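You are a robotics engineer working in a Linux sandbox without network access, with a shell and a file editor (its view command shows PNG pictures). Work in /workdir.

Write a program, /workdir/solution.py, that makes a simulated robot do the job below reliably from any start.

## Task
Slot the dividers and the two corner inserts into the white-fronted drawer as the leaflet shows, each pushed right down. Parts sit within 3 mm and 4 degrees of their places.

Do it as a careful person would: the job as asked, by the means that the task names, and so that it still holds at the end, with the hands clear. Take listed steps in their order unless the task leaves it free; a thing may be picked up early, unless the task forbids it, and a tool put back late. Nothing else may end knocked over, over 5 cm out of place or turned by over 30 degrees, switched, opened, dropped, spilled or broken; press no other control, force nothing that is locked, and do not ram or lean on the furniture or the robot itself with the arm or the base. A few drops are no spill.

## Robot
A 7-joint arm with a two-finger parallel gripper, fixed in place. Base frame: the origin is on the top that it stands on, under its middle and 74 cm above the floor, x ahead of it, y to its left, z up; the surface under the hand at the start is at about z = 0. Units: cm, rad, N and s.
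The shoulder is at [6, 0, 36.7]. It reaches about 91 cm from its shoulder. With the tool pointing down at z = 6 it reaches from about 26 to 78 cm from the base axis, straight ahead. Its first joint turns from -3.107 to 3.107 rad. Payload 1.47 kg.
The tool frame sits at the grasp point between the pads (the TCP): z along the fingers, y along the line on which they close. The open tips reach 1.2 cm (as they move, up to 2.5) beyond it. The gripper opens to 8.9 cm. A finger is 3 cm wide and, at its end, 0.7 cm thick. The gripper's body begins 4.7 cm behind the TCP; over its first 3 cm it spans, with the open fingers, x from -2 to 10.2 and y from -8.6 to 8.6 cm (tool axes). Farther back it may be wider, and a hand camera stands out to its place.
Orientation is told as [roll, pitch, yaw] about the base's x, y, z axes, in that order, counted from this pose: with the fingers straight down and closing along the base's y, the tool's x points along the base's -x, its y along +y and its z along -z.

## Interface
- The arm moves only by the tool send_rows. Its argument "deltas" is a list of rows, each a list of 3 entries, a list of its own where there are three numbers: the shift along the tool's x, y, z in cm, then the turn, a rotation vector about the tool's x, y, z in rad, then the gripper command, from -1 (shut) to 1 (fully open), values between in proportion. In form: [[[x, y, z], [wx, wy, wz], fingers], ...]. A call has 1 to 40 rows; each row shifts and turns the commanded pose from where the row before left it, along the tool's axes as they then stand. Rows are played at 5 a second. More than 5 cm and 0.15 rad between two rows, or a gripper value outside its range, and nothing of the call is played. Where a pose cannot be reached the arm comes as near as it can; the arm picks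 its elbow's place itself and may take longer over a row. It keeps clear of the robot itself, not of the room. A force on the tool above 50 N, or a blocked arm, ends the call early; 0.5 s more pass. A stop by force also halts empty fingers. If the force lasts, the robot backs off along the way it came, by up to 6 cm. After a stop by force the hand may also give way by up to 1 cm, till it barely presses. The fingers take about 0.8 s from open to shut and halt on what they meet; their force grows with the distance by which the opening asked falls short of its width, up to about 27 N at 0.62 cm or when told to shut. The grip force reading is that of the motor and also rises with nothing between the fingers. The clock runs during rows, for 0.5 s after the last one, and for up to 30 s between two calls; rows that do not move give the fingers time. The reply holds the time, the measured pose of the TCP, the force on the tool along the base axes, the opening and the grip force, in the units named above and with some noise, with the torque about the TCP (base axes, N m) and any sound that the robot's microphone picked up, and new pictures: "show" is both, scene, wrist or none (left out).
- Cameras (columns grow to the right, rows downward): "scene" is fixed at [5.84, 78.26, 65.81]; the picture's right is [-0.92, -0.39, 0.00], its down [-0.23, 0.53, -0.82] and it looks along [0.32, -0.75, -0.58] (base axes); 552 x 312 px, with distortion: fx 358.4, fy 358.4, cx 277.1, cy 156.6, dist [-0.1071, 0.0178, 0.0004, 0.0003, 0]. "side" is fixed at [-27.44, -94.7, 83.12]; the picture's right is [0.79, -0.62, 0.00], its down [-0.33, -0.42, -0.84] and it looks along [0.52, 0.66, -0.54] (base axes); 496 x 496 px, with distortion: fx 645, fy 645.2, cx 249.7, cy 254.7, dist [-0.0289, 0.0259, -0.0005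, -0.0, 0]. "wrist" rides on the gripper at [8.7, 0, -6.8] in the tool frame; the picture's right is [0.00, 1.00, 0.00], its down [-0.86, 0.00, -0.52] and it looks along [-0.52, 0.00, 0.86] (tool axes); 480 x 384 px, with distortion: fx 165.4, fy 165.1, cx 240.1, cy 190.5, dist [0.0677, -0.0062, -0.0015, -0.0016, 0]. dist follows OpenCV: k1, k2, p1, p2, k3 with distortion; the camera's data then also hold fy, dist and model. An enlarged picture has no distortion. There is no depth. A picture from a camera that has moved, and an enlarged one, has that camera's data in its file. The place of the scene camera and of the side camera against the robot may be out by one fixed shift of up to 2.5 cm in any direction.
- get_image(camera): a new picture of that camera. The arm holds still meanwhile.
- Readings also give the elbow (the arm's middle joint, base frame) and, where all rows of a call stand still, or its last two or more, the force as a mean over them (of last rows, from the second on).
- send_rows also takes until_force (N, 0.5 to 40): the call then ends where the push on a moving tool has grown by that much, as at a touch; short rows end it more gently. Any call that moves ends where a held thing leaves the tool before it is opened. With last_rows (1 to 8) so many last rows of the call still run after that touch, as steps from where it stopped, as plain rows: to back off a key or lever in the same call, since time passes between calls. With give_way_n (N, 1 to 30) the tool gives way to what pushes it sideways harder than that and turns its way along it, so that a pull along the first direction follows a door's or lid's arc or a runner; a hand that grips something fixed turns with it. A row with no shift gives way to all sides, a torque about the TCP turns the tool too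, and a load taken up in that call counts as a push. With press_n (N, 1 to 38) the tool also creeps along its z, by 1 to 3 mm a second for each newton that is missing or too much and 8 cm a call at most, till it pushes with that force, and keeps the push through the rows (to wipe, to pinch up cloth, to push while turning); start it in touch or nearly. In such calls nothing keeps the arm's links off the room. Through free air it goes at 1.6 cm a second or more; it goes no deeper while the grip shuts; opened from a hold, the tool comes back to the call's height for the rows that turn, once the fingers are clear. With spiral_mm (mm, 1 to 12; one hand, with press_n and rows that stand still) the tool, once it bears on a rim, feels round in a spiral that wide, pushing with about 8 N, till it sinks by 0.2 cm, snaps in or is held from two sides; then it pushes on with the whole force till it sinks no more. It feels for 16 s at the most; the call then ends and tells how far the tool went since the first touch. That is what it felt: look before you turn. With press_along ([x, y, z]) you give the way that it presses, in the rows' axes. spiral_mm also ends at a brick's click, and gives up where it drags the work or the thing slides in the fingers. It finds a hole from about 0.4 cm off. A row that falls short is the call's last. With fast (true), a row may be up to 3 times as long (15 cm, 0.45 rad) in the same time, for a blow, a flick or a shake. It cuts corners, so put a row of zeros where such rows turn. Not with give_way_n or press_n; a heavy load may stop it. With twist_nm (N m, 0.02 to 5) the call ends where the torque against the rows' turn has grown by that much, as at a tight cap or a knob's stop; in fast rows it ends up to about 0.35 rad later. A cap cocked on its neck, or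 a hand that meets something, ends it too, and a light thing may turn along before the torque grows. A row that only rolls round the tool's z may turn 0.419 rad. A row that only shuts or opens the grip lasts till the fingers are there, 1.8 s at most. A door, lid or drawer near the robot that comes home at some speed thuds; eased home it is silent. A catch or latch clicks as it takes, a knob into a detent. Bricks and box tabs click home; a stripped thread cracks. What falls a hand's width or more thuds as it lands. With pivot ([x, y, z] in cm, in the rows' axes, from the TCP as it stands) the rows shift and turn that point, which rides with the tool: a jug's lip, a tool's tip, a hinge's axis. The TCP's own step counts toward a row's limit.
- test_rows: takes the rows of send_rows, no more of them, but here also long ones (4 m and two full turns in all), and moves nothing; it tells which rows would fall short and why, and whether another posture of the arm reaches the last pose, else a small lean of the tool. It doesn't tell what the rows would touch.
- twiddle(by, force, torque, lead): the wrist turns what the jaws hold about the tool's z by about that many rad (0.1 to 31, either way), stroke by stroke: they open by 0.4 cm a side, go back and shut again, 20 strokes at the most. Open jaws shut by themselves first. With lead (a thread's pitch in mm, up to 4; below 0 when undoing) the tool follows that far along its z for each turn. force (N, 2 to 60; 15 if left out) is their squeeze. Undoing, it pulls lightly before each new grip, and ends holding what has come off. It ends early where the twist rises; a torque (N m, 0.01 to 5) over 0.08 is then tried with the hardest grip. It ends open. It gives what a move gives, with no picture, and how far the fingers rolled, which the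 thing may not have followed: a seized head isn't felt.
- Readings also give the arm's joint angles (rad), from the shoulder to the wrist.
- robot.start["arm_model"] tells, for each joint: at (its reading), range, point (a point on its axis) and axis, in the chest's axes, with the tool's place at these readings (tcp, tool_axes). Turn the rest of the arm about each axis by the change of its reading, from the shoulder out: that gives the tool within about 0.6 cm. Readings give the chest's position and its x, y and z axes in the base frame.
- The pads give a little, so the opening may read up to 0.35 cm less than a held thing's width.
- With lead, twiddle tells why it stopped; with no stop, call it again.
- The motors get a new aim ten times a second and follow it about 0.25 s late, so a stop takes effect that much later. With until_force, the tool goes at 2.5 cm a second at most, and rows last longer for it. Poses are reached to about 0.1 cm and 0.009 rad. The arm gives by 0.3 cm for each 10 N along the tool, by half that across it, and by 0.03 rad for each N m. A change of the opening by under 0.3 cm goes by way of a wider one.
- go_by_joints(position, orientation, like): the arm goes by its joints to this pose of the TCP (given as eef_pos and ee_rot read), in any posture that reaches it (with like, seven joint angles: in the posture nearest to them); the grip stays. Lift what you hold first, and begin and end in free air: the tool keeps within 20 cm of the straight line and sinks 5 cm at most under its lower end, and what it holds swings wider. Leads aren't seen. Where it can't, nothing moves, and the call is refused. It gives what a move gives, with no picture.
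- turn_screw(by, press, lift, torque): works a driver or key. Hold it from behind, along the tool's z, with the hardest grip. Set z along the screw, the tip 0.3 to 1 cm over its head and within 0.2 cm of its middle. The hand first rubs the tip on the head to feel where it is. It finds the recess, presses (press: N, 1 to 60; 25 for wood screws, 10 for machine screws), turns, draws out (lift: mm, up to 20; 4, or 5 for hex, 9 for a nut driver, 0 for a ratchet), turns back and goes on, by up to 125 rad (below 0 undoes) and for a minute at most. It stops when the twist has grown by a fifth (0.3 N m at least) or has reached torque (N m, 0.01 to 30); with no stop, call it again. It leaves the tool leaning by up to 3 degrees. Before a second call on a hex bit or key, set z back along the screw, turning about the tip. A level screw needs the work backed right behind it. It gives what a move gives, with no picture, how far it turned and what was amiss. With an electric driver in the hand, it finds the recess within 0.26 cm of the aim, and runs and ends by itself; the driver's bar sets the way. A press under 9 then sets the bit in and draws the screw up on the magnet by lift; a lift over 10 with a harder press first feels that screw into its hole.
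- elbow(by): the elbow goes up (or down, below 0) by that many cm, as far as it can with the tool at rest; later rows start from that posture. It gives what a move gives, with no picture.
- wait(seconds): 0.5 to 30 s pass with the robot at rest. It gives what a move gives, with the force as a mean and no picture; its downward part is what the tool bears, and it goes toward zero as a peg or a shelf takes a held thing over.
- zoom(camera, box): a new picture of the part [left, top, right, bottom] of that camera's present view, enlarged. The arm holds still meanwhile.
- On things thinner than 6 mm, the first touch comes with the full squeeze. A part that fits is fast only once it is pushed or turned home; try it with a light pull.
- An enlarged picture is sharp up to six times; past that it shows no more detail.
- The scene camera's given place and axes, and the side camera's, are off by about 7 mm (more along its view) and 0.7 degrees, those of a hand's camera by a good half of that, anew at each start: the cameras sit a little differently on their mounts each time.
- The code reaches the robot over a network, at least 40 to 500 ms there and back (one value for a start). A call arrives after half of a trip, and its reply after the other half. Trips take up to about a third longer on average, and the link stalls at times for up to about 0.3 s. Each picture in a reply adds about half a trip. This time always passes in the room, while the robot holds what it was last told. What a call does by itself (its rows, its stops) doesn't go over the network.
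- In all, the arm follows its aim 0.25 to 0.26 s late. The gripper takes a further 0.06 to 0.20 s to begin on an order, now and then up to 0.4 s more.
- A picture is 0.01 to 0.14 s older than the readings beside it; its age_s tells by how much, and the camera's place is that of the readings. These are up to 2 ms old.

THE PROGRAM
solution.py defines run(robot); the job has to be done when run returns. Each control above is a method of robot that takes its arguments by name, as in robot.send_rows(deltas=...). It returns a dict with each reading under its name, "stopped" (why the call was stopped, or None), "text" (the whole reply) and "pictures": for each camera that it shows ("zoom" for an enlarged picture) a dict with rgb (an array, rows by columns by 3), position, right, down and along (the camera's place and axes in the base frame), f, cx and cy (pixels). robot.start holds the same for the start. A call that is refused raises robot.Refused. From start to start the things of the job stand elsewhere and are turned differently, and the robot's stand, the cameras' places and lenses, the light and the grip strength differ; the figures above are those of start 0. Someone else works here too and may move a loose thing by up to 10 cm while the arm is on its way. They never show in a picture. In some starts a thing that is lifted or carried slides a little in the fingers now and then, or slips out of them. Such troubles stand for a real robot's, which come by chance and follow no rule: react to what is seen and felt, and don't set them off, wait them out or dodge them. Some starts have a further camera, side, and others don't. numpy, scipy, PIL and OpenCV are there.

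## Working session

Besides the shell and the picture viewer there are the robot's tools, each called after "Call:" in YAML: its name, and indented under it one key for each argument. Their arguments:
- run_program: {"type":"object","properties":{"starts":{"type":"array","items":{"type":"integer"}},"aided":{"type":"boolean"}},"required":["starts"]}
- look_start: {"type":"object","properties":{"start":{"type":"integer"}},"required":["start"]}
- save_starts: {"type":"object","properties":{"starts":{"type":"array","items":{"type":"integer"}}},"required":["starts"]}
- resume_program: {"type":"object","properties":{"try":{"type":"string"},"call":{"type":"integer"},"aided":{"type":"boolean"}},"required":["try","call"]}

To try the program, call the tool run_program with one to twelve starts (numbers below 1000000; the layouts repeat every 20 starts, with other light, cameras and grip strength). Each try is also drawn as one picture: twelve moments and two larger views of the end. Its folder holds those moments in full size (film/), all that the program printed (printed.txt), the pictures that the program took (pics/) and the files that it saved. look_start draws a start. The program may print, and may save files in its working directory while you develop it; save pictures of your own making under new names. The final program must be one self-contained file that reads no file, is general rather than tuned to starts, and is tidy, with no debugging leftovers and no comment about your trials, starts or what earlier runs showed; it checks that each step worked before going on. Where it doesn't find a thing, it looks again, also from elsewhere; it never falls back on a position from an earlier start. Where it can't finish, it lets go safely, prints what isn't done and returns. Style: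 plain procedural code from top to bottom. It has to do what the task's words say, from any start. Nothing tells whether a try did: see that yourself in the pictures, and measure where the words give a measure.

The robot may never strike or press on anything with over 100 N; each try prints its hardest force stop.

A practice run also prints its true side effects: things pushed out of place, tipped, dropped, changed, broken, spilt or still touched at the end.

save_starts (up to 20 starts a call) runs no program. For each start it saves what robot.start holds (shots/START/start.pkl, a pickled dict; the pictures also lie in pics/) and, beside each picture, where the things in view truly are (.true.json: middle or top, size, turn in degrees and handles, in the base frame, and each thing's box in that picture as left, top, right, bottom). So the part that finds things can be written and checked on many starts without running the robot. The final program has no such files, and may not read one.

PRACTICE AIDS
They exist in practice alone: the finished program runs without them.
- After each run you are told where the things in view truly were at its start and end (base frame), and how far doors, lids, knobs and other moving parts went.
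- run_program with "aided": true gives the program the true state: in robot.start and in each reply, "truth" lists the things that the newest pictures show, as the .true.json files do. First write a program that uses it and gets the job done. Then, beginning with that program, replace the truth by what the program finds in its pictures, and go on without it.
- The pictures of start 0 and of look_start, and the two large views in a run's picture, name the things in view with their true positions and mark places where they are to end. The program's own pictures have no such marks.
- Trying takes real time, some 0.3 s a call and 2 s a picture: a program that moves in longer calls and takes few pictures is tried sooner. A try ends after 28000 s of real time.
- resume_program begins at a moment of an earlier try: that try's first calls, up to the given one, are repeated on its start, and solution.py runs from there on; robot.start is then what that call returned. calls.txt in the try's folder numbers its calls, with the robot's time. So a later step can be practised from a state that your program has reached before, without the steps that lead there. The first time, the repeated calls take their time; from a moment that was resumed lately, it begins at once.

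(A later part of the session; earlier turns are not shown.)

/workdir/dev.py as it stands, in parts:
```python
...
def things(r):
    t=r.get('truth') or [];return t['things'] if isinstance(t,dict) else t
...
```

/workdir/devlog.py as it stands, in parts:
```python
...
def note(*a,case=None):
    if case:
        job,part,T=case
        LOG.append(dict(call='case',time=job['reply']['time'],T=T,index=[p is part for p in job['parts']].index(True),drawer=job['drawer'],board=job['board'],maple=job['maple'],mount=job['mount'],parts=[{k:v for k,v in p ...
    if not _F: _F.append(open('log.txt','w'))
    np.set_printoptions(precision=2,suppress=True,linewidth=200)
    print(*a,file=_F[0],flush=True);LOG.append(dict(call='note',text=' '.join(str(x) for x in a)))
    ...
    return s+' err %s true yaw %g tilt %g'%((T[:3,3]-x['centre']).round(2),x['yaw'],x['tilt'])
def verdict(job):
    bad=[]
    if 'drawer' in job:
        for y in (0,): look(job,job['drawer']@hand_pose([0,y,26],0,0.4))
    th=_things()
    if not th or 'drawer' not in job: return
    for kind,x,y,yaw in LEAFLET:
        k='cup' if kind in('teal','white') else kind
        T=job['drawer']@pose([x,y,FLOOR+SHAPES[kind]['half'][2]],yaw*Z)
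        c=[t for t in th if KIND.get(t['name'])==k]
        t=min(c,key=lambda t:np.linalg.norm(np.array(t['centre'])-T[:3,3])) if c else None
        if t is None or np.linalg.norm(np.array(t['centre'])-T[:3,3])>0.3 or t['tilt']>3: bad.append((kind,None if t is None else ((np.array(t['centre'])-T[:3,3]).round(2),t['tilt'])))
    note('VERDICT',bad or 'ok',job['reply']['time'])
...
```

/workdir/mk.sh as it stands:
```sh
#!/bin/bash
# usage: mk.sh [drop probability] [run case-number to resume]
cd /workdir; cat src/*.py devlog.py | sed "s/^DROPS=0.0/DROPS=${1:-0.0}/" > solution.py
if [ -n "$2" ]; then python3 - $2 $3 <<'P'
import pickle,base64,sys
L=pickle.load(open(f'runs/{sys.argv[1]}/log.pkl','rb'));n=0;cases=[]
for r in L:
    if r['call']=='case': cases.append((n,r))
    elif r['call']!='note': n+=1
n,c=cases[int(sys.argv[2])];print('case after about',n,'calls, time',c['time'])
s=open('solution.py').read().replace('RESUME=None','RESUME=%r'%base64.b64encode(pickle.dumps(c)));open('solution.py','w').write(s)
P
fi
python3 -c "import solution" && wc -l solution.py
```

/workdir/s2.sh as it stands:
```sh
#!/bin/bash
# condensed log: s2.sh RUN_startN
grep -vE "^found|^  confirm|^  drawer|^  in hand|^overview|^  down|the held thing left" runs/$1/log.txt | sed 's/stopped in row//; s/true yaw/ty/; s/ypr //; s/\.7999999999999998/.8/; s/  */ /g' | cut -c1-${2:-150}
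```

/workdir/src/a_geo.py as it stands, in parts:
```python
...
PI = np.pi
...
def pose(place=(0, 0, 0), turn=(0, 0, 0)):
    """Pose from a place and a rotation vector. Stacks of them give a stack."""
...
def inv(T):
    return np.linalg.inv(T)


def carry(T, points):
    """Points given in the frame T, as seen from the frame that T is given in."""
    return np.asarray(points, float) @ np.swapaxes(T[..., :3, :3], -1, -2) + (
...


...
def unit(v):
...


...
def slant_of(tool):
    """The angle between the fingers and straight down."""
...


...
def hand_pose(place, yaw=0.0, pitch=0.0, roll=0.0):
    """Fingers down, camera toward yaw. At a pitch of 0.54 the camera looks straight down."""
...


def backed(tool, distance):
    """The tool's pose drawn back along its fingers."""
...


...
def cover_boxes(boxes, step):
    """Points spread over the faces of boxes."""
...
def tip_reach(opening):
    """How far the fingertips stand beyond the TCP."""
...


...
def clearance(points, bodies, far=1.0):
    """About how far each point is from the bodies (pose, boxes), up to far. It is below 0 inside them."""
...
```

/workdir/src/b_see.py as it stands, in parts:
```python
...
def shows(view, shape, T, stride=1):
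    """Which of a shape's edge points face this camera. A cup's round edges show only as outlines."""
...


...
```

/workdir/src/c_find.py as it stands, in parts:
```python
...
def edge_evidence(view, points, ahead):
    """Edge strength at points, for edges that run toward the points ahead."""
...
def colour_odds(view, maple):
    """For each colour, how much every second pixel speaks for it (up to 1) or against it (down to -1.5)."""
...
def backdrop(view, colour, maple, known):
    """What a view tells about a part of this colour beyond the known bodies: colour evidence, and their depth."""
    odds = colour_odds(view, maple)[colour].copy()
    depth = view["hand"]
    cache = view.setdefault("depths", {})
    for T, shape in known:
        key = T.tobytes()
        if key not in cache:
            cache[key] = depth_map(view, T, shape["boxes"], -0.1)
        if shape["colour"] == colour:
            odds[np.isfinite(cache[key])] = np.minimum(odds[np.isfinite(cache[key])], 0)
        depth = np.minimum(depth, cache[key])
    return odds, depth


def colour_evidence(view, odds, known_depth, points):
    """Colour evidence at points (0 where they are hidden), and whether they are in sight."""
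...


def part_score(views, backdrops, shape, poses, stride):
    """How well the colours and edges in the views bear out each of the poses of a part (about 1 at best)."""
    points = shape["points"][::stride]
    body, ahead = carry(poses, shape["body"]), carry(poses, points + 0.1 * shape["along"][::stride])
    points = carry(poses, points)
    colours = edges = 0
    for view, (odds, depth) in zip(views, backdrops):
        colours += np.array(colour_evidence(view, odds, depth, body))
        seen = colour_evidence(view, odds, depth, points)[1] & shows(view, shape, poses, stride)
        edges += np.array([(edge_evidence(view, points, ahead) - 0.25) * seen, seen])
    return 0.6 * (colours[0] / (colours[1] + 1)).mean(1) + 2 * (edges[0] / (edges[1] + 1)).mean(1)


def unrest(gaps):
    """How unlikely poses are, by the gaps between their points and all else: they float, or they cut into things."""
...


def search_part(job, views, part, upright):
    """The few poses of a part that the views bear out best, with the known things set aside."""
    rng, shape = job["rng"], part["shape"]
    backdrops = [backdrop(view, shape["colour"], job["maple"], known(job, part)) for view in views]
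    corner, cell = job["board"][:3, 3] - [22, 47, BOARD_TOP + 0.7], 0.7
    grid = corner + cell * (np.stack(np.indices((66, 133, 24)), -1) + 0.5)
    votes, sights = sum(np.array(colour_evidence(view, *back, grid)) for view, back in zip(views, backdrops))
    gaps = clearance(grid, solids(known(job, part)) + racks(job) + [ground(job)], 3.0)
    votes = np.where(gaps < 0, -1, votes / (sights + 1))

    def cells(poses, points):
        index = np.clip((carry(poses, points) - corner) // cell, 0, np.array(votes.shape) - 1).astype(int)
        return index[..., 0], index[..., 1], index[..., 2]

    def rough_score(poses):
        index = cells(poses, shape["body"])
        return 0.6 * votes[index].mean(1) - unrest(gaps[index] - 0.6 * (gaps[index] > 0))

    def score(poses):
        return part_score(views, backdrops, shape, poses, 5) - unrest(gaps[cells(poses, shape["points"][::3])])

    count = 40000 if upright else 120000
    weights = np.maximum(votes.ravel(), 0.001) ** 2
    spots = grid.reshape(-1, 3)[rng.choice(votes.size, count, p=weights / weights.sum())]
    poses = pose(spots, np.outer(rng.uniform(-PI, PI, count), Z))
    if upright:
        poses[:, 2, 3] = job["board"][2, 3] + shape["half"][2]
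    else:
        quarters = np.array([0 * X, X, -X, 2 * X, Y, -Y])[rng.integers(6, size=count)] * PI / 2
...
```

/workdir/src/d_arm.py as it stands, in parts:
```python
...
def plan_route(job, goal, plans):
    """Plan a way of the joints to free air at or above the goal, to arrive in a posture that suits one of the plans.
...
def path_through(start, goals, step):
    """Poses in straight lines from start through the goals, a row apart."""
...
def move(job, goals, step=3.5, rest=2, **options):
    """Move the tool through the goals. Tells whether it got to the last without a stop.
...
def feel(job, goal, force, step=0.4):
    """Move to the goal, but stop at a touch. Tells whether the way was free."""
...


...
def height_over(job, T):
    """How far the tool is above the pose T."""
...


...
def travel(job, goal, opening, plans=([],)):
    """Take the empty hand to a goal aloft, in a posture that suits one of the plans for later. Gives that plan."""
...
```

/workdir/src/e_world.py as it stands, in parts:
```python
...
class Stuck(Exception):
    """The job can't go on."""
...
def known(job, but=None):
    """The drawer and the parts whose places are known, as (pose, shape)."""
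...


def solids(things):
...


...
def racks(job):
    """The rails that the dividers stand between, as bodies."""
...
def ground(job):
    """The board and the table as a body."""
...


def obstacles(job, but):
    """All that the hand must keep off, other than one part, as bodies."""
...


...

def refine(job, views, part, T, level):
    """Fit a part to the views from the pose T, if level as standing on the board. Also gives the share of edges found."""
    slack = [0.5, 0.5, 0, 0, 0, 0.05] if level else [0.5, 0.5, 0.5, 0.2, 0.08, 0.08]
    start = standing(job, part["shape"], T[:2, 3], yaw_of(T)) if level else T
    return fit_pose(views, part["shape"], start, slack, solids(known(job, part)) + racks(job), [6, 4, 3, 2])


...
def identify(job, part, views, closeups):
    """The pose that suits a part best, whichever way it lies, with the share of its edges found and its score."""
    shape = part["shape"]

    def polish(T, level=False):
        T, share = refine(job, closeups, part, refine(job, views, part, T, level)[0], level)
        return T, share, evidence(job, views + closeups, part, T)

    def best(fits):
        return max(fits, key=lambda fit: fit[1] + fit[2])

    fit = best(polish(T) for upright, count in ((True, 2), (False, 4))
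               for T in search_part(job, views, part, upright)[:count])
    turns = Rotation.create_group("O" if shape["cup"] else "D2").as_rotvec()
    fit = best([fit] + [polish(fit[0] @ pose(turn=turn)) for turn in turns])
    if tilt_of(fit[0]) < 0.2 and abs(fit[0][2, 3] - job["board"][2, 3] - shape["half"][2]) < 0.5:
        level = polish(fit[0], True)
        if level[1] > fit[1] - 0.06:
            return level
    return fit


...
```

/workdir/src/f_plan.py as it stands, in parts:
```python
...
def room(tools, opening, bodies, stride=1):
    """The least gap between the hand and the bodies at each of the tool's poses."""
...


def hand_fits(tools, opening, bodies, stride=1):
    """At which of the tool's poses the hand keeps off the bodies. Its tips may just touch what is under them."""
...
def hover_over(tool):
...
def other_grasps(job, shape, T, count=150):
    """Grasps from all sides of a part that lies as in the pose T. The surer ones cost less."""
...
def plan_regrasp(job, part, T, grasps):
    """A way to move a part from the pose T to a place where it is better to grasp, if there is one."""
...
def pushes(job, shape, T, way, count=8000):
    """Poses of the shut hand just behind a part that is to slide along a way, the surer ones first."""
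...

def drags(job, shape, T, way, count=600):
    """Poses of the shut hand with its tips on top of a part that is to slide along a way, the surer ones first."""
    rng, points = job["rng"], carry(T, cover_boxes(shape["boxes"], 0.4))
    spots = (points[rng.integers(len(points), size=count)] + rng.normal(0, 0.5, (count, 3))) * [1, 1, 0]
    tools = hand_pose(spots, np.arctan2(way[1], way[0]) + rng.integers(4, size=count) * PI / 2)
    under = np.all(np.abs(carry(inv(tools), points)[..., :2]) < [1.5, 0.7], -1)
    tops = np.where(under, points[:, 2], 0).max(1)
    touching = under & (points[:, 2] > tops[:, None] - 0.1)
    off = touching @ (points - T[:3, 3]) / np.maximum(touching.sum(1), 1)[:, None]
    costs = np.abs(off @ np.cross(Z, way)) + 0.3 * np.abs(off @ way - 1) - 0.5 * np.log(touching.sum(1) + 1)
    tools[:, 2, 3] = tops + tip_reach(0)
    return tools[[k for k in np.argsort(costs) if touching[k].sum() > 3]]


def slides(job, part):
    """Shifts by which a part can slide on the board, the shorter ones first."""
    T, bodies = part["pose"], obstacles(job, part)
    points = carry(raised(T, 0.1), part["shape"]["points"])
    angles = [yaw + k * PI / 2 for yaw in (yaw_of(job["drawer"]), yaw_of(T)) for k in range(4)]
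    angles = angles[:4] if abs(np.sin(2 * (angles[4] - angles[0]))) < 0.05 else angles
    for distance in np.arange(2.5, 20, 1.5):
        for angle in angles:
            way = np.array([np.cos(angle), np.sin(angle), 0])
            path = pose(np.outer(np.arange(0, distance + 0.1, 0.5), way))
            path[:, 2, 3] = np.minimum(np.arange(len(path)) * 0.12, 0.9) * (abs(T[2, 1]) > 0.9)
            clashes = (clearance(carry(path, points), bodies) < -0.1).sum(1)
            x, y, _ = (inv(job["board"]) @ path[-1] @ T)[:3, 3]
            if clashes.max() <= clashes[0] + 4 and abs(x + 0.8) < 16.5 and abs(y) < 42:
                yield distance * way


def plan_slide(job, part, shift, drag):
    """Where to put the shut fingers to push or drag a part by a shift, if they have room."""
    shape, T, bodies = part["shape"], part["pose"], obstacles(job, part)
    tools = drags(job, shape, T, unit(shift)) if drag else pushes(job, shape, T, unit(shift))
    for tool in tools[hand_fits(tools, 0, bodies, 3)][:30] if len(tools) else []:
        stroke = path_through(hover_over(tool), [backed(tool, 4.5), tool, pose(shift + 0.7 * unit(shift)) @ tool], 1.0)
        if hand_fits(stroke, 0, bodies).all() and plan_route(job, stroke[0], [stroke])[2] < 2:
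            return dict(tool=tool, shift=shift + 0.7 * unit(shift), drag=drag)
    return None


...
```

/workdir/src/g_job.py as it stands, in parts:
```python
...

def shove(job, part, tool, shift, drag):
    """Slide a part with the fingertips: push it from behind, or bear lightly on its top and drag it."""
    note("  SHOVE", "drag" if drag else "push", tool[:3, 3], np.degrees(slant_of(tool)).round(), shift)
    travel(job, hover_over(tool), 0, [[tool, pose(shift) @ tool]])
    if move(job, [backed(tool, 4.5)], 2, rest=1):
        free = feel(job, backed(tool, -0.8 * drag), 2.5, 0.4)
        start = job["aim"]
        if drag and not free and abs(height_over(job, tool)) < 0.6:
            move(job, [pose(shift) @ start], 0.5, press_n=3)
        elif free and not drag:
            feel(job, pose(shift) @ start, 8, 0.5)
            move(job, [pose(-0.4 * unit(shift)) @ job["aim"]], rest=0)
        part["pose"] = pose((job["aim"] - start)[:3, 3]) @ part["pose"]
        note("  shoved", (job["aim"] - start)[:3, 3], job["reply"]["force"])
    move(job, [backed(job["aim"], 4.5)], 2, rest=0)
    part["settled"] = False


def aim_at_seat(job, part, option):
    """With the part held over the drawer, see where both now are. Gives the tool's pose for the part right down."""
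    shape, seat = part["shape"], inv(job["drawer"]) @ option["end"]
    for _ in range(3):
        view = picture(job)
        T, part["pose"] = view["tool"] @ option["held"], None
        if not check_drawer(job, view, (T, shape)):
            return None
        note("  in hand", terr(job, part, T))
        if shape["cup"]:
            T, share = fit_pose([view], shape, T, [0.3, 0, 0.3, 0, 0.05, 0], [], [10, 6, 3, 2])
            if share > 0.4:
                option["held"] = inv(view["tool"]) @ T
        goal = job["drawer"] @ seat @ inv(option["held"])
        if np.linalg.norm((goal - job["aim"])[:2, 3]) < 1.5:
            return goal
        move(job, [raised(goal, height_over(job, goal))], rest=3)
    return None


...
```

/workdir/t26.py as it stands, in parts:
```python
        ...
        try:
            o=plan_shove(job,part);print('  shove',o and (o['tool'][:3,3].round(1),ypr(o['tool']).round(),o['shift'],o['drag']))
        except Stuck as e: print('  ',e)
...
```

View /workdir/v/a.png

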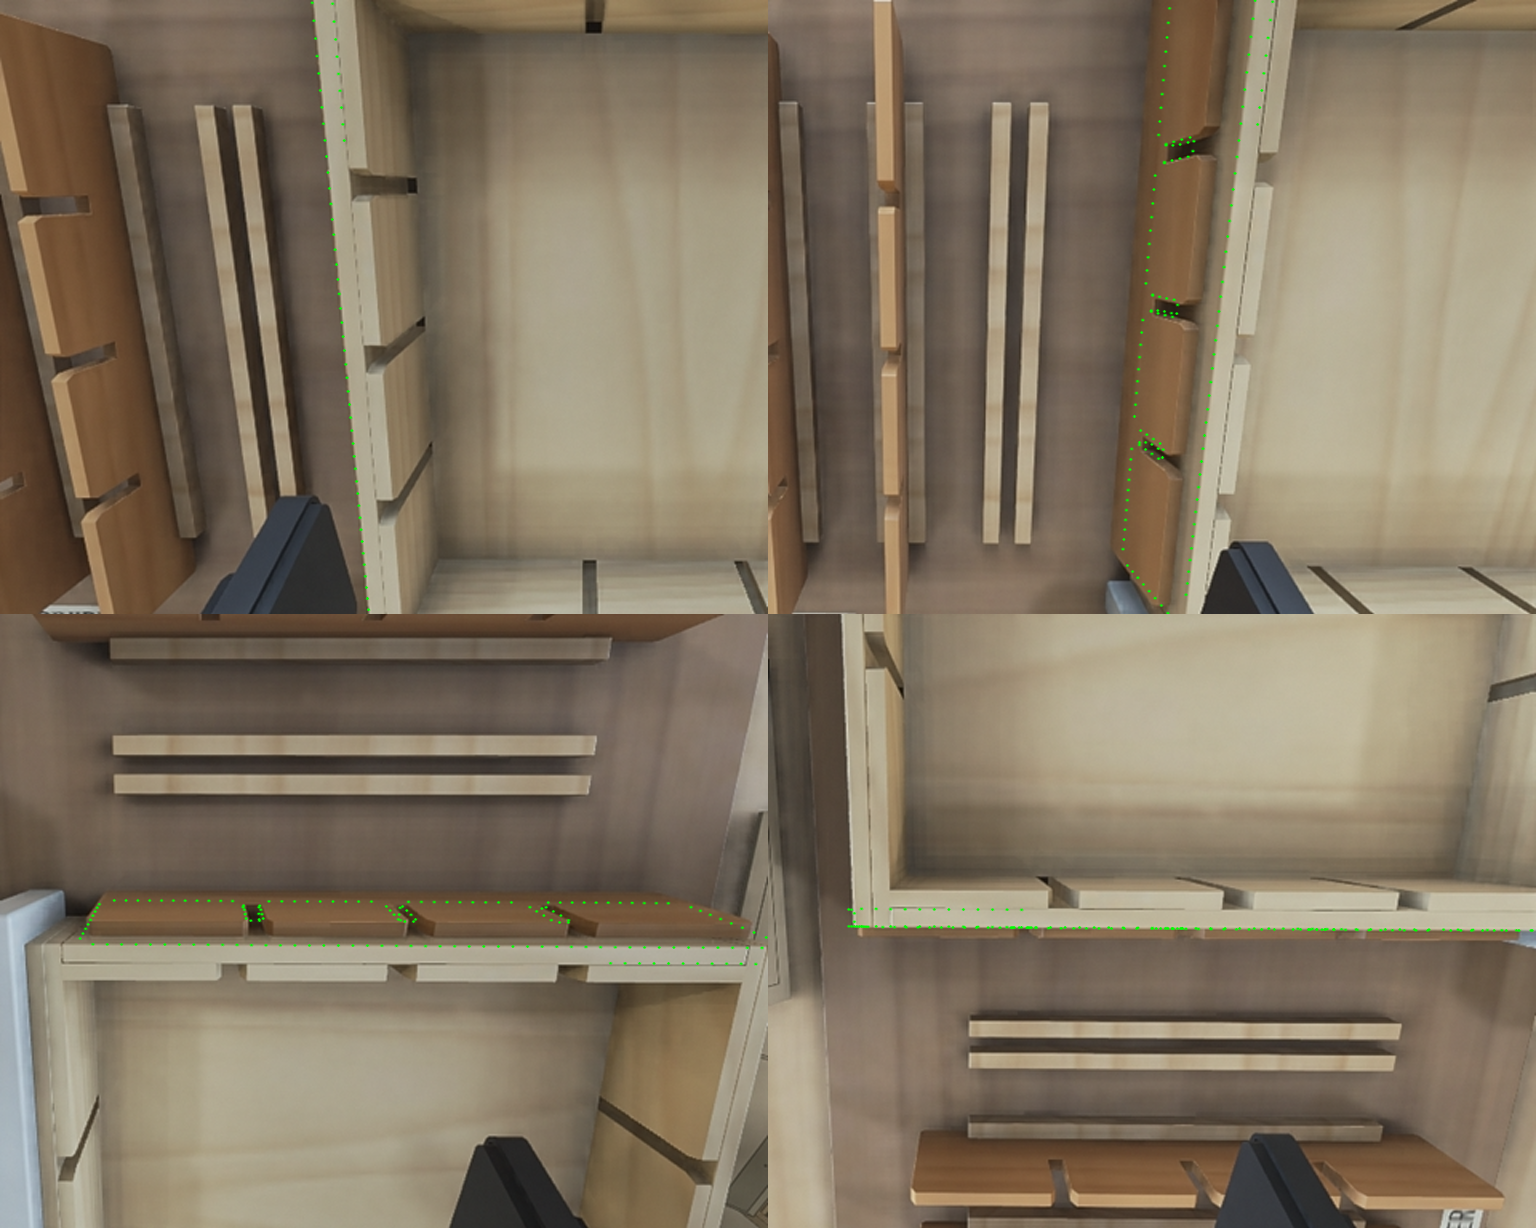

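```bash
cd /workdir && cat > ed.py <<'E'
def sub(f,*pairs):
    s=open(f).read()
    for a,b in pairs:
        assert s.count(a)==1,(f,a,s.count(a))
        s=s.replace(a,b)
    open(f,'w').write(s)
def cut(f,a,b,new):
    s=open(f).read();i=s.index(a);j=s.index(b,i) if b else len(s)
    open(f,'w').write(s[:i]+new+s[j:])
E
python3 - <<'E'
from ed import *
sub('src/c_find.py',
('''    """What a view tells about a part of this colour beyond the known bodies: colour evidence, and their depth."""
    odds = colour_odds(view, maple)[colour].copy()
''','''    """What a view tells about a part of this colour beyond the known things.

    Gives the evidence for its colour, how far an edge may count as the part's, and the depth of those things.
    """
    odds = colour_odds(view, maple)[colour].copy()
    trust = np.clip(1 + 0.45 * cv2.dilate(odds, np.ones((3, 3))), 0, 1)
'''),
("    return odds, depth\n","    return odds, trust, depth\n"),
('''    for view, (odds, depth) in zip(views, backdrops):
        colours += np.array(colour_evidence(view, odds, depth, body))
        seen = colour_evidence(view, odds, depth, points)[1] & shows(view, shape, poses, stride)
        edges += np.array([(edge_evidence(view, points, ahead) - 0.25) * seen, seen])''',
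'''    for view, (odds, trust, depth) in zip(views, backdrops):
        colours += np.array(colour_evidence(view, odds, depth, body))
        weight, seen = colour_evidence(view, trust, depth, points)
        seen &= shows(view, shape, poses, stride)
        edges += np.array([(weight * edge_evidence(view, points, ahead) - 0.25) * seen, seen])'''),
('''    votes, sights = sum(np.array(colour_evidence(view, *back, grid)) for view, back in zip(views, backdrops))
    gaps = clearance(grid, solids(known(job, part)) + racks(job) + [ground(job)], 3.0)
    votes = np.where(gaps < 0, -1, votes / (sights + 1))

    def cells(poses, points):
        index = np.clip((carry(poses, points) - corner) // cell, 0, np.array(votes.shape) - 1).astype(int)
        return index[..., 0], index[..., 1], index[..., 2]

    def rough_score(poses):
        index = cells(poses, shape["body"])
        return 0.6 * votes[index].mean(1) - unrest(gaps[index] - 0.6 * (gaps[index] > 0))

    def score(poses):
        return part_score(views, backdrops, shape, poses, 5) - unrest(gaps[cells(poses, shape["points"][::3])])
''','''    votes, sights = sum(np.array(colour_evidence(view, odds, depth, grid))
                        for view, (odds, _, depth) in zip(views, backdrops))
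    gaps = clearance(grid, solids(known(job, part)) + racks(job) + [ground(job)], 3.0)
    votes = np.where(gaps < -0.3, -1, votes / (sights + 1))

    def sample(field, poses, points, order):
        return map_coordinates(field, np.moveaxis((carry(poses, points) - corner) / cell - 0.5, -1, 0), order=order, mode="nearest")

    def rough_score(poses):
        afloat = np.maximum(sample(gaps, poses, shape["body"], 0).min(1) - 1.3, 0)
        return 0.6 * sample(votes, poses, shape["body"], 0).mean(1) - 0.15 * afloat

    def score(poses):
        return part_score(views, backdrops, shape, poses, 5) - unrest(sample(gaps, poses, shape["points"][::3], 1))
'''))
sub('src/e_world.py',
('''def refine(job, views, part, T, level):''','''def refine(job, views, part, T, level, reaches=(6, 4, 3, 2)):'''),
("+ racks(job), [6, 4, 3, 2])","+ racks(job), reaches)"),
('''        T, share = refine(job, closeups, part, refine(job, views, part, T, level)[0], level)
''','''        T, share = refine(job, closeups, part, refine(job, views, part, T, level, (3, 2))[0], level, (4, 3, 2))
'''),
("        return max(fits, key=lambda fit: fit[1] + fit[2])","        return max(fits, key=lambda fit: fit[1] + 2 * fit[2])"),
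("        if level[1] > fit[1] - 0.06:","        if level[1] > fit[1] - 0.06 and level[2] > fit[2] - 0.1:"))
E
export OMP_NUM_THREADS=1; (timeout 560 python3 t37.py cases018 0/2 0 1 2 3 4 5 6 7 8 9 > o1.txt 2>&1 & timeout 560 python3 t37.py cases018 1/2 0 1 2 3 4 5 6 7 8 9 > o2.txt 2>&1; wait); cat o1.txt o2.txt | sort -k2 -n | paste - - | cut -c1-200
```

```text
ok  0 lengthwise share 0.69 score 0.74 d 0.0 a 0 off 1 t 21	ok  1 lengthwise share 0.78 score 0.80 d 0.1 a 0 off 1 t 20
ok  2 lengthwise share 0.78 score 0.81 d 0.1 a 0 off 1 t 21	ok  3 lengthwise share 0.69 score 0.71 d 0.2 a 0 off 1 t 22
ok  4 lengthwise share 0.76 score 0.76 d 0.1 a 0 off 1 t 21	ok  5 lengthwise share 0.73 score 0.74 d 0.1 a 0 off 2 t 21
ok  6 lengthwise share 0.70 score 0.77 d 0.1 a 0 off 2 t 20	ok  7 lengthwise share 0.72 score 0.77 d 0.1 a 0 off 2 t 21
ok  8 lengthwise share 0.79 score 0.76 d 0.1 a 0 off 4 t 19	ok  9 lengthwise share 0.69 score 0.78 d 0.1 a 0 off 2 t 19
```

```bash
cd /workdir && python3 - <<'E'
from ed import *
cut('src/f_plan.py','def drags','def slides','''def perches(job, shape, T, way, count=600):
    """Poses of the shut hand with its tips on top of a part that is to be tipped toward a way, the surer ones first."""
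    rng, points = job["rng"], carry(T, cover_boxes(shape["boxes"], 0.4))
    spots = (points[rng.integers(len(points), size=count)] + rng.normal(0, 0.5, (count, 3))) * [1, 1, 0]
    tools = hand_pose(spots, np.arctan2(way[1], way[0]) + rng.integers(4, size=count) * PI / 2)
    under = np.all(np.abs(carry(inv(tools), points)[..., :2]) < [1.5, 0.7], -1) & (points[:, 2] > points[:, 2].max() - 0.3)
    tools[:, 2, 3] = points[:, 2].max() + tip_reach(0)
    costs = 0.2 * np.abs((spots - T[:3, 3]) @ T[:3, 0]) - np.log(under.sum(1) + 1)
    return tools[[k for k in np.argsort(costs) if under[k].sum() > 3]]


''')
cut('src/f_plan.py','def plan_slide',None,'''def plan_stroke(job, part, shift, tip):
    """Where to put the shut fingers to push a part by a shift, or to tip it over that way, if they have room."""
    shape, T, bodies, way = part["shape"], part["pose"], obstacles(job, part), unit(shift)
    tools, shift = (perches(job, shape, T, way), 4 * way) if tip else (pushes(job, shape, T, way), shift + 0.7 * way)
    for tool in tools[hand_fits(tools, 0, bodies, 3)][:30] if len(tools) else []:
        stroke = path_through(hover_over(tool), [backed(tool, 4.5), tool, pose(shift) @ tool], 1.0)
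        if hand_fits(stroke, 0, bodies).all() and plan_route(job, stroke[0], [stroke])[2] < 2:
            return dict(tool=tool, shift=shift, tip=tip)
    return None


def plan_shove(job, part):
    """A stroke that slides a part to where it can be grasped, else one that tips it over, else any that moves it."""
    T, shifts = part["pose"], list(slides(job, part))
    grasps, tried = other_grasps(job, part["shape"], T), []
    for shift in shifts:
        if all(unit(shift) @ way < 0.999 for way in tried) and plan_regrasp(job, part, pose(shift) @ T, grasps):
            tried.append(unit(shift))
            if option := plan_stroke(job, part, shift, False):
                return option
    tries = [(shift, True) for shift in shifts[:4] if abs(unit(shift) @ T[:3, 1]) > 0.9 and not part["shape"]["cup"]]
    tries += [(shift, False) for shift in job["rng"].permutation(shifts[:14])]
    return next(filter(None, (plan_stroke(job, part, *each) for each in tries)), None)
''')
cut('src/g_job.py','def shove','def aim_at_seat','''def shove(job, part, tool, shift, tip):
    """Move a part with the fingertips: push it from behind, or bear lightly on its top and tip it over."""
    note("  SHOVE", "tip" if tip else "push", tool[:3, 3], np.degrees(slant_of(tool)).round(), shift)
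    travel(job, hover_over(tool), 0, [[tool, pose(shift) @ tool]])
    if move(job, [backed(tool, 4.5)], 2, rest=1):
        free = feel(job, backed(tool, -0.6 if tip else 0), 2.5, 0.3)
        start = job["aim"]
        if tip and not free and abs(height_over(job, tool)) < 0.6:
            move(job, [pose(shift) @ start], 0.3, press_n=3)
        elif free and not tip:
            feel(job, pose(shift) @ start, 8, 0.5)
            move(job, [pose(-0.4 * unit(shift)) @ job["aim"]], rest=0)
        part["pose"] = pose((job["aim"] - start)[:3, 3]) @ part["pose"]
        note("  shoved", (job["aim"] - start)[:3, 3], job["reply"]["force"])
    move(job, [backed(job["aim"], 4.5)], 2, rest=0)
    part["settled"] = False


''')
sub('t26.py',("o['drag']","o['tip']"))
sub('devlog.py',("def verdict(job):",'''_locate=locate
def locate(job,part):
    part['n']=part.get('n',0)+1
    if part['n']>12: raise Stuck('dev limit')
    return _locate(job,part)
def verdict(job):'''))
E
OMP_NUM_THREADS=1 timeout 300 python3 t26.py 'lw by'; ./mk.sh 0 017_start24 1
```

```text
== lw by wall lengthwise clear 0.01
  shove (array([33.8, 14.8,  8.9]), array([ -0.,   0., 180.]), array([0., 4., 0.]), True)
  time 11.2
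case after about 102 calls, time 212.8
1634 solution.py
```

Call:
resume_program:
  try: "017_start24"
  call: 102
  aided: true

```text
start 24: the program ran to its end; ended at 1184 s after 465 calls; force stops 0; side effects: none; picture: runs/019_start24/film.png
truly, at the start (base frame, cm): lengthwise divider middle [33.5, 19.8, 3.7], turned 0.0 degrees; lengthwise divider middle [33.5, 25.0, 3.7], turned 0.0 degrees; lengthwise divider middle [33.5, 30.2, 3.7], turned 0.0 degrees; long cross divider middle [33.5, -25.8, 3.7], turned 0.0 degrees; medium cross divider middle [26.7, -31.0, 3.7], turned 0.0 degrees; medium cross divider middle [26.7, -36.2, 3.7], turned 0.0 degrees; short cross divider middle [44.0, -31.0, 3.7], turned 0.0 degrees; short cross divider middle [44.0, -36.2, 3.7], turned 0.0 degrees; corner insert middle [38.5, 37.2, 4.0], turned 0.0 degrees; corner insert middle [38.5, -43.2, 4.0], turned 0.0 degrees; maple drawer box middle [33.5, -3.0, 5.0], turned -90.0 degrees; drawer job board middle [33.5, -3.0, 1.0], turned -90.0 degrees; drawer leaflet middle [61.8, -3.0, 13.3], turned -90.0 degrees
truly, at the end (base frame, cm): lengthwise divider middle [37.5, 12.8, 8.2], turned 0.0 degrees; lengthwise divider middle [33.5, 24.6, 3.6], turned 0.0 degrees; lengthwise divider middle [33.5, 30.2, 3.7], turned 0.0 degrees; long cross divider middle [33.5, -25.8, 3.7], turned 0.0 degrees; medium cross divider middle [26.7, -31.0, 3.7], turned 0.0 degrees; medium cross divider middle [26.7, -36.2, 3.7], turned 0.0 degrees; short cross divider middle [44.0, -31.0, 3.7], turned 0.0 degrees; short cross divider middle [44.0, -36.2, 3.7], turned 0.0 degrees; corner insert middle [38.5, 37.2, 4.0], turned 0.0 degrees; corner insert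 middle [38.5, -43.2, 4.0], turned 0.0 degrees; maple drawer box middle [33.5, -3.0, 5.0], turned -90.0 degrees; drawer job board middle [33.5, -3.0, 1.0], turned -90.0 degrees; drawer leaflet middle [62.5, -3.1, 13.3], turned -92.0 degrees
Stopped: dev limit. Not fitted: lengthwise, lengthwise, lengthwise, long, medium, medium, short, short, teal, white.
```

```bash
cd /workdir; ./s2.sh 019_start24 140 | grep -vE "refused|^(length|long|medium|short|teal|white)" | head -60
```

```text
 search 0 0.78 0.75 at [33.8 14.1 3.7] [-180 0 0] err [ 0.01 -0.01 -0.02] ty 0 tilt 0 245.6
 SHOVE tip [34.57 14.75 8.86] 0.0 [-0. 4. 0.]
 shoved [ 0.08 4.09 -1.4 ] [-0.2, -0.4, 0.7]
 search 0 1.14 0.86 at [33.8 16.9 1.9] [ 0 0 -76] err [ 0.04 -0.08 0.11] ty 0 tilt 76 337.0
 SHOVE push [20.26 17.45 4.57] 0.0 [7.7 0. 0. ]
 shoved [7.3 0. 0. ] [0.7, 0.0, 0.8]
 search 0 0.99 0.84 at [41.1 16.1 1.8] [ 0 0 -78] err [ 0.09 -0.02 0.09] ty 0 tilt 79 437.8
 REGRASP
 hover 0.17 470.8 slant 0.0 grasp [ 9.18 -1.29 0.28] 5.5 7.3 to [37.55 12.77 8.23]
 set down 0.05 5.5
 search 0 0.77 0.71 at [37.6 12.7 8.3] [ 0 0 -89] err [ 0.07 -0.08 0.12] ty 0 tilt 90 534.4
 REGRASP
 hover 0.31 556.5 slant 61.0 grasp [ 0.29 -0.63 2.91] 0.6 3.4 to [33.53 19.78 3.68]
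 BLOCKED [ 0.01 0.04 -1.93]
 search 0 0.77 0.8 at [37.6 12.7 8.3] [180 0 90] err [ 0.08 -0.08 0.12] ty 0 tilt 90 600.4
 REGRASP
 hover 0.29 628.6 slant 61.0 grasp [0.16 0.7 3.16] 0.6 3.4 to [33.53 19.78 3.68]
 BLOCKED [ 0.01 0.01 -1.79]
 search 0 0.78 0.73 at [37.6 12.7 8.3] [180 0 89] err [ 0.09 -0.09 0.12] ty 0 tilt 90 671.8
 REGRASP
 hover 0.3 695.5 slant 61.0 grasp [-0.72 0.68 3.1 ] 0.6 3.4 to [33.53 19.78 3.68]
 BLOCKED [ 0.05 0.06 -1.83]
 search 0 0.74 0.75 at [37.6 12.7 8.3] [ 0 0 -90] err [ 0.08 -0.08 0.15] ty 0 tilt 90 740.0
 REGRASP
 hover 0.25 774.1 slant 61.0 grasp [-0.51 -0.61 2.82] 0.6 3.4 to [33.53 19.78 3.68]
 BLOCKED [-0.02 -0.06 -1.96]
 search 0 0.74 0.76 at [37.6 12.7 8.3] [ 0 0 -89] err [ 0.08 -0.08 0.1 ] ty 0 tilt 90 818.4
 REGRASP
 hover 0.25 852.1 slant 61.0 grasp [ 0.26 -0.59 2.74] 0.6 3.4 to [33.53 19.78 3.68]
 BLOCKED [-0.03 -0.06 -2. ]
 search 0 0.81 0.79 at [37.6 12.7 8.3] [ 0 0 -89] err [ 0.07 -0.07 0.07] ty 0 tilt 90 896.1
 REGRASP
 hover 0.25 932.1 slant 61.0 grasp [ 0.06 -0.61 2.82] 0.6 3.4 to [33.53 19.78 3.68]
 BLOCKED [-0.05 -0.06 -1.87]
 search 0 0.79 0.77 at [37.6 12.7 8.3] [ 0 0 -89] err [ 0.07 -0.08 0.11] ty 0 tilt 90 975.9
 REGRASP
 hover 0.25 1010.1 slant 61.0 grasp [-0.39 -0.6 2.78] 0.6 3.4 to [33.53 19.78 3.68]
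 BLOCKED [-0.04 -0.09 -1.81]
 search 0 0.78 0.76 at [37.6 12.7 8.3] [180 0 89] err [ 0.07 -0.07 0.13] ty 0 tilt 90 1058.0
 REGRASP
 hover 0.29 1086.9 slant 61.0 grasp [1.19 0.59 2.73] 0.6 3.4 to [33.53 19.78 3.68]
 BLOCKED [ 0.01 0.03 -2.11]
 search 0 0.77 0.79 at [37.6 12.7 8.3] [ 0 0 -89] err [ 0.07 -0.08 0.1 ] ty 0 tilt 90 1131.0
 REGRASP
 hover 0.25 1164.9 slant 61.0 grasp [-0.63 -0.63 2.89] 0.6 3.4 to [33.53 19.78 3.68]
 BLOCKED [-0.04 -0.1 -1.72]
STUCK dev limit
VERDICT [('lengthwise', (array([ 3.15, 23.33, 3.72]), 90)), ('lengthwise', (array([ 3.15, 15.83, 3.72]), 90)), ('lengthwise', (array([3.15, 
end None
```

```bash
cd /workdir && ls && wc -l src/*.py devlog.py && cat mk.sh s1.sh s2.sh && ls runs/019_start24 runs/019_start24/film
```

```text
V3.pkl
aided1.py
aided2.py
aided3.py
cal.pkl
cases.py
cases017.pkl
cases017_true.pkl
cases018.pkl
cases018_true.pkl
col.pkl
col2.pkl
col3.pkl
common.py
d011.pkl
dev.py
devlog.py
drv1.py
drv2.py
ed.py
fitlib.py
ik.py
ik2.py
ik3.py
kin.py
mk.sh
mont.py
o1.txt
o2.txt
old
pics
q1.py
q2.py
runs
s1.sh
s2.sh
sc.pkl
shots
solution.py
src
start0
t1.py
t10.py
t11.py
t12.py
t13.py
t14.py
t15.py
t16.py
t17.py
t18.py
t19.py
t2.py
t20.py
t21.py
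t22.py
t23.py
t24.py
t25.py
t26.py
t27.py
t28.py
t29.py
t3.py
t30.py
t31.py
t32.py
t33.py
t34.py
t35.py
t36.py
t37.py
t4.py
t5.py
t6.py
t7.py
t8.py
t9.py
tl.py
tones.pkl
tones017.pkl
v
x3.npy
  298 src/a_geo.py
  127 src/b_see.py
  184 src/c_find.py
  246 src/d_arm.py
  200 src/e_world.py
  213 src/f_plan.py
  280 src/g_job.py
   86 devlog.py
 1634 total
#!/bin/bash
# usage: mk.sh [drop probability] [run case-number to resume]
cd /workdir; cat src/*.py devlog.py | sed "s/^DROPS=0.0/DROPS=${1:-0.0}/" > solution.py
if [ -n "$2" ]; then python3 - $2 $3 <<'P'
import pickle,base64,sys
L=pickle.load(open(f'runs/{sys.argv[1]}/log.pkl','rb'));n=0;cases=[]
for r in L:
    if r['call']=='case': cases.append((n,r))
    elif r['call']!='note': n+=1
n,c=cases[int(sys.argv[2])];print('case after about',n,'calls, time',c['time'])
s=open('solution.py').read().replace('RESUME=None','RESUME=%r'%base64.b64encode(pickle.dumps(c)));open('solution.py','w').write(s)
P
fi
python3 -c "import solution" && wc -l solution.py
#!/bin/bash
# summary of notable events: s1.sh RUN
for d in runs/$1_start*; do echo "== ${d#runs/}"; grep -E "LOST|EMPTY|BLOCKED|STUCK|REGRASP|SHOVE|shoved|set down|SHORT|WON|search|VERDICT|DROP|Error|! (send|go_)" $d/log.txt | sed 's/stopped in row//; s/the commanded pose is now.*\[\] //' | cut -c1-${2:-170} | awk '!s[substr($0,1,12)]++ || s[substr($0,1,12)]<='${3:-3}; done
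#!/bin/bash
# condensed log: s2.sh RUN_startN
grep -vE "^found|^  confirm|^  drawer|^  in hand|^overview|^  down|the held thing left" runs/$1/log.txt | sed 's/stopped in row//; s/true yaw/ty/; s/ypr //; s/\.7999999999999998/.8/; s/  */ /g' | cut -c1-${2:-150}
runs/019_start24:
calls.txt
film
film.png
log.pkl
log.txt
pics
printed.txt
solution.py

runs/019_start24/film:
00_210s.png
01_276s.png
02_308s.png
03_387s.png
04_430s.png
05_513s.png
06_581s.png
07_693s.png
08_770s.png
09_923s.png
10_1024s.png
11_1184s.png
```

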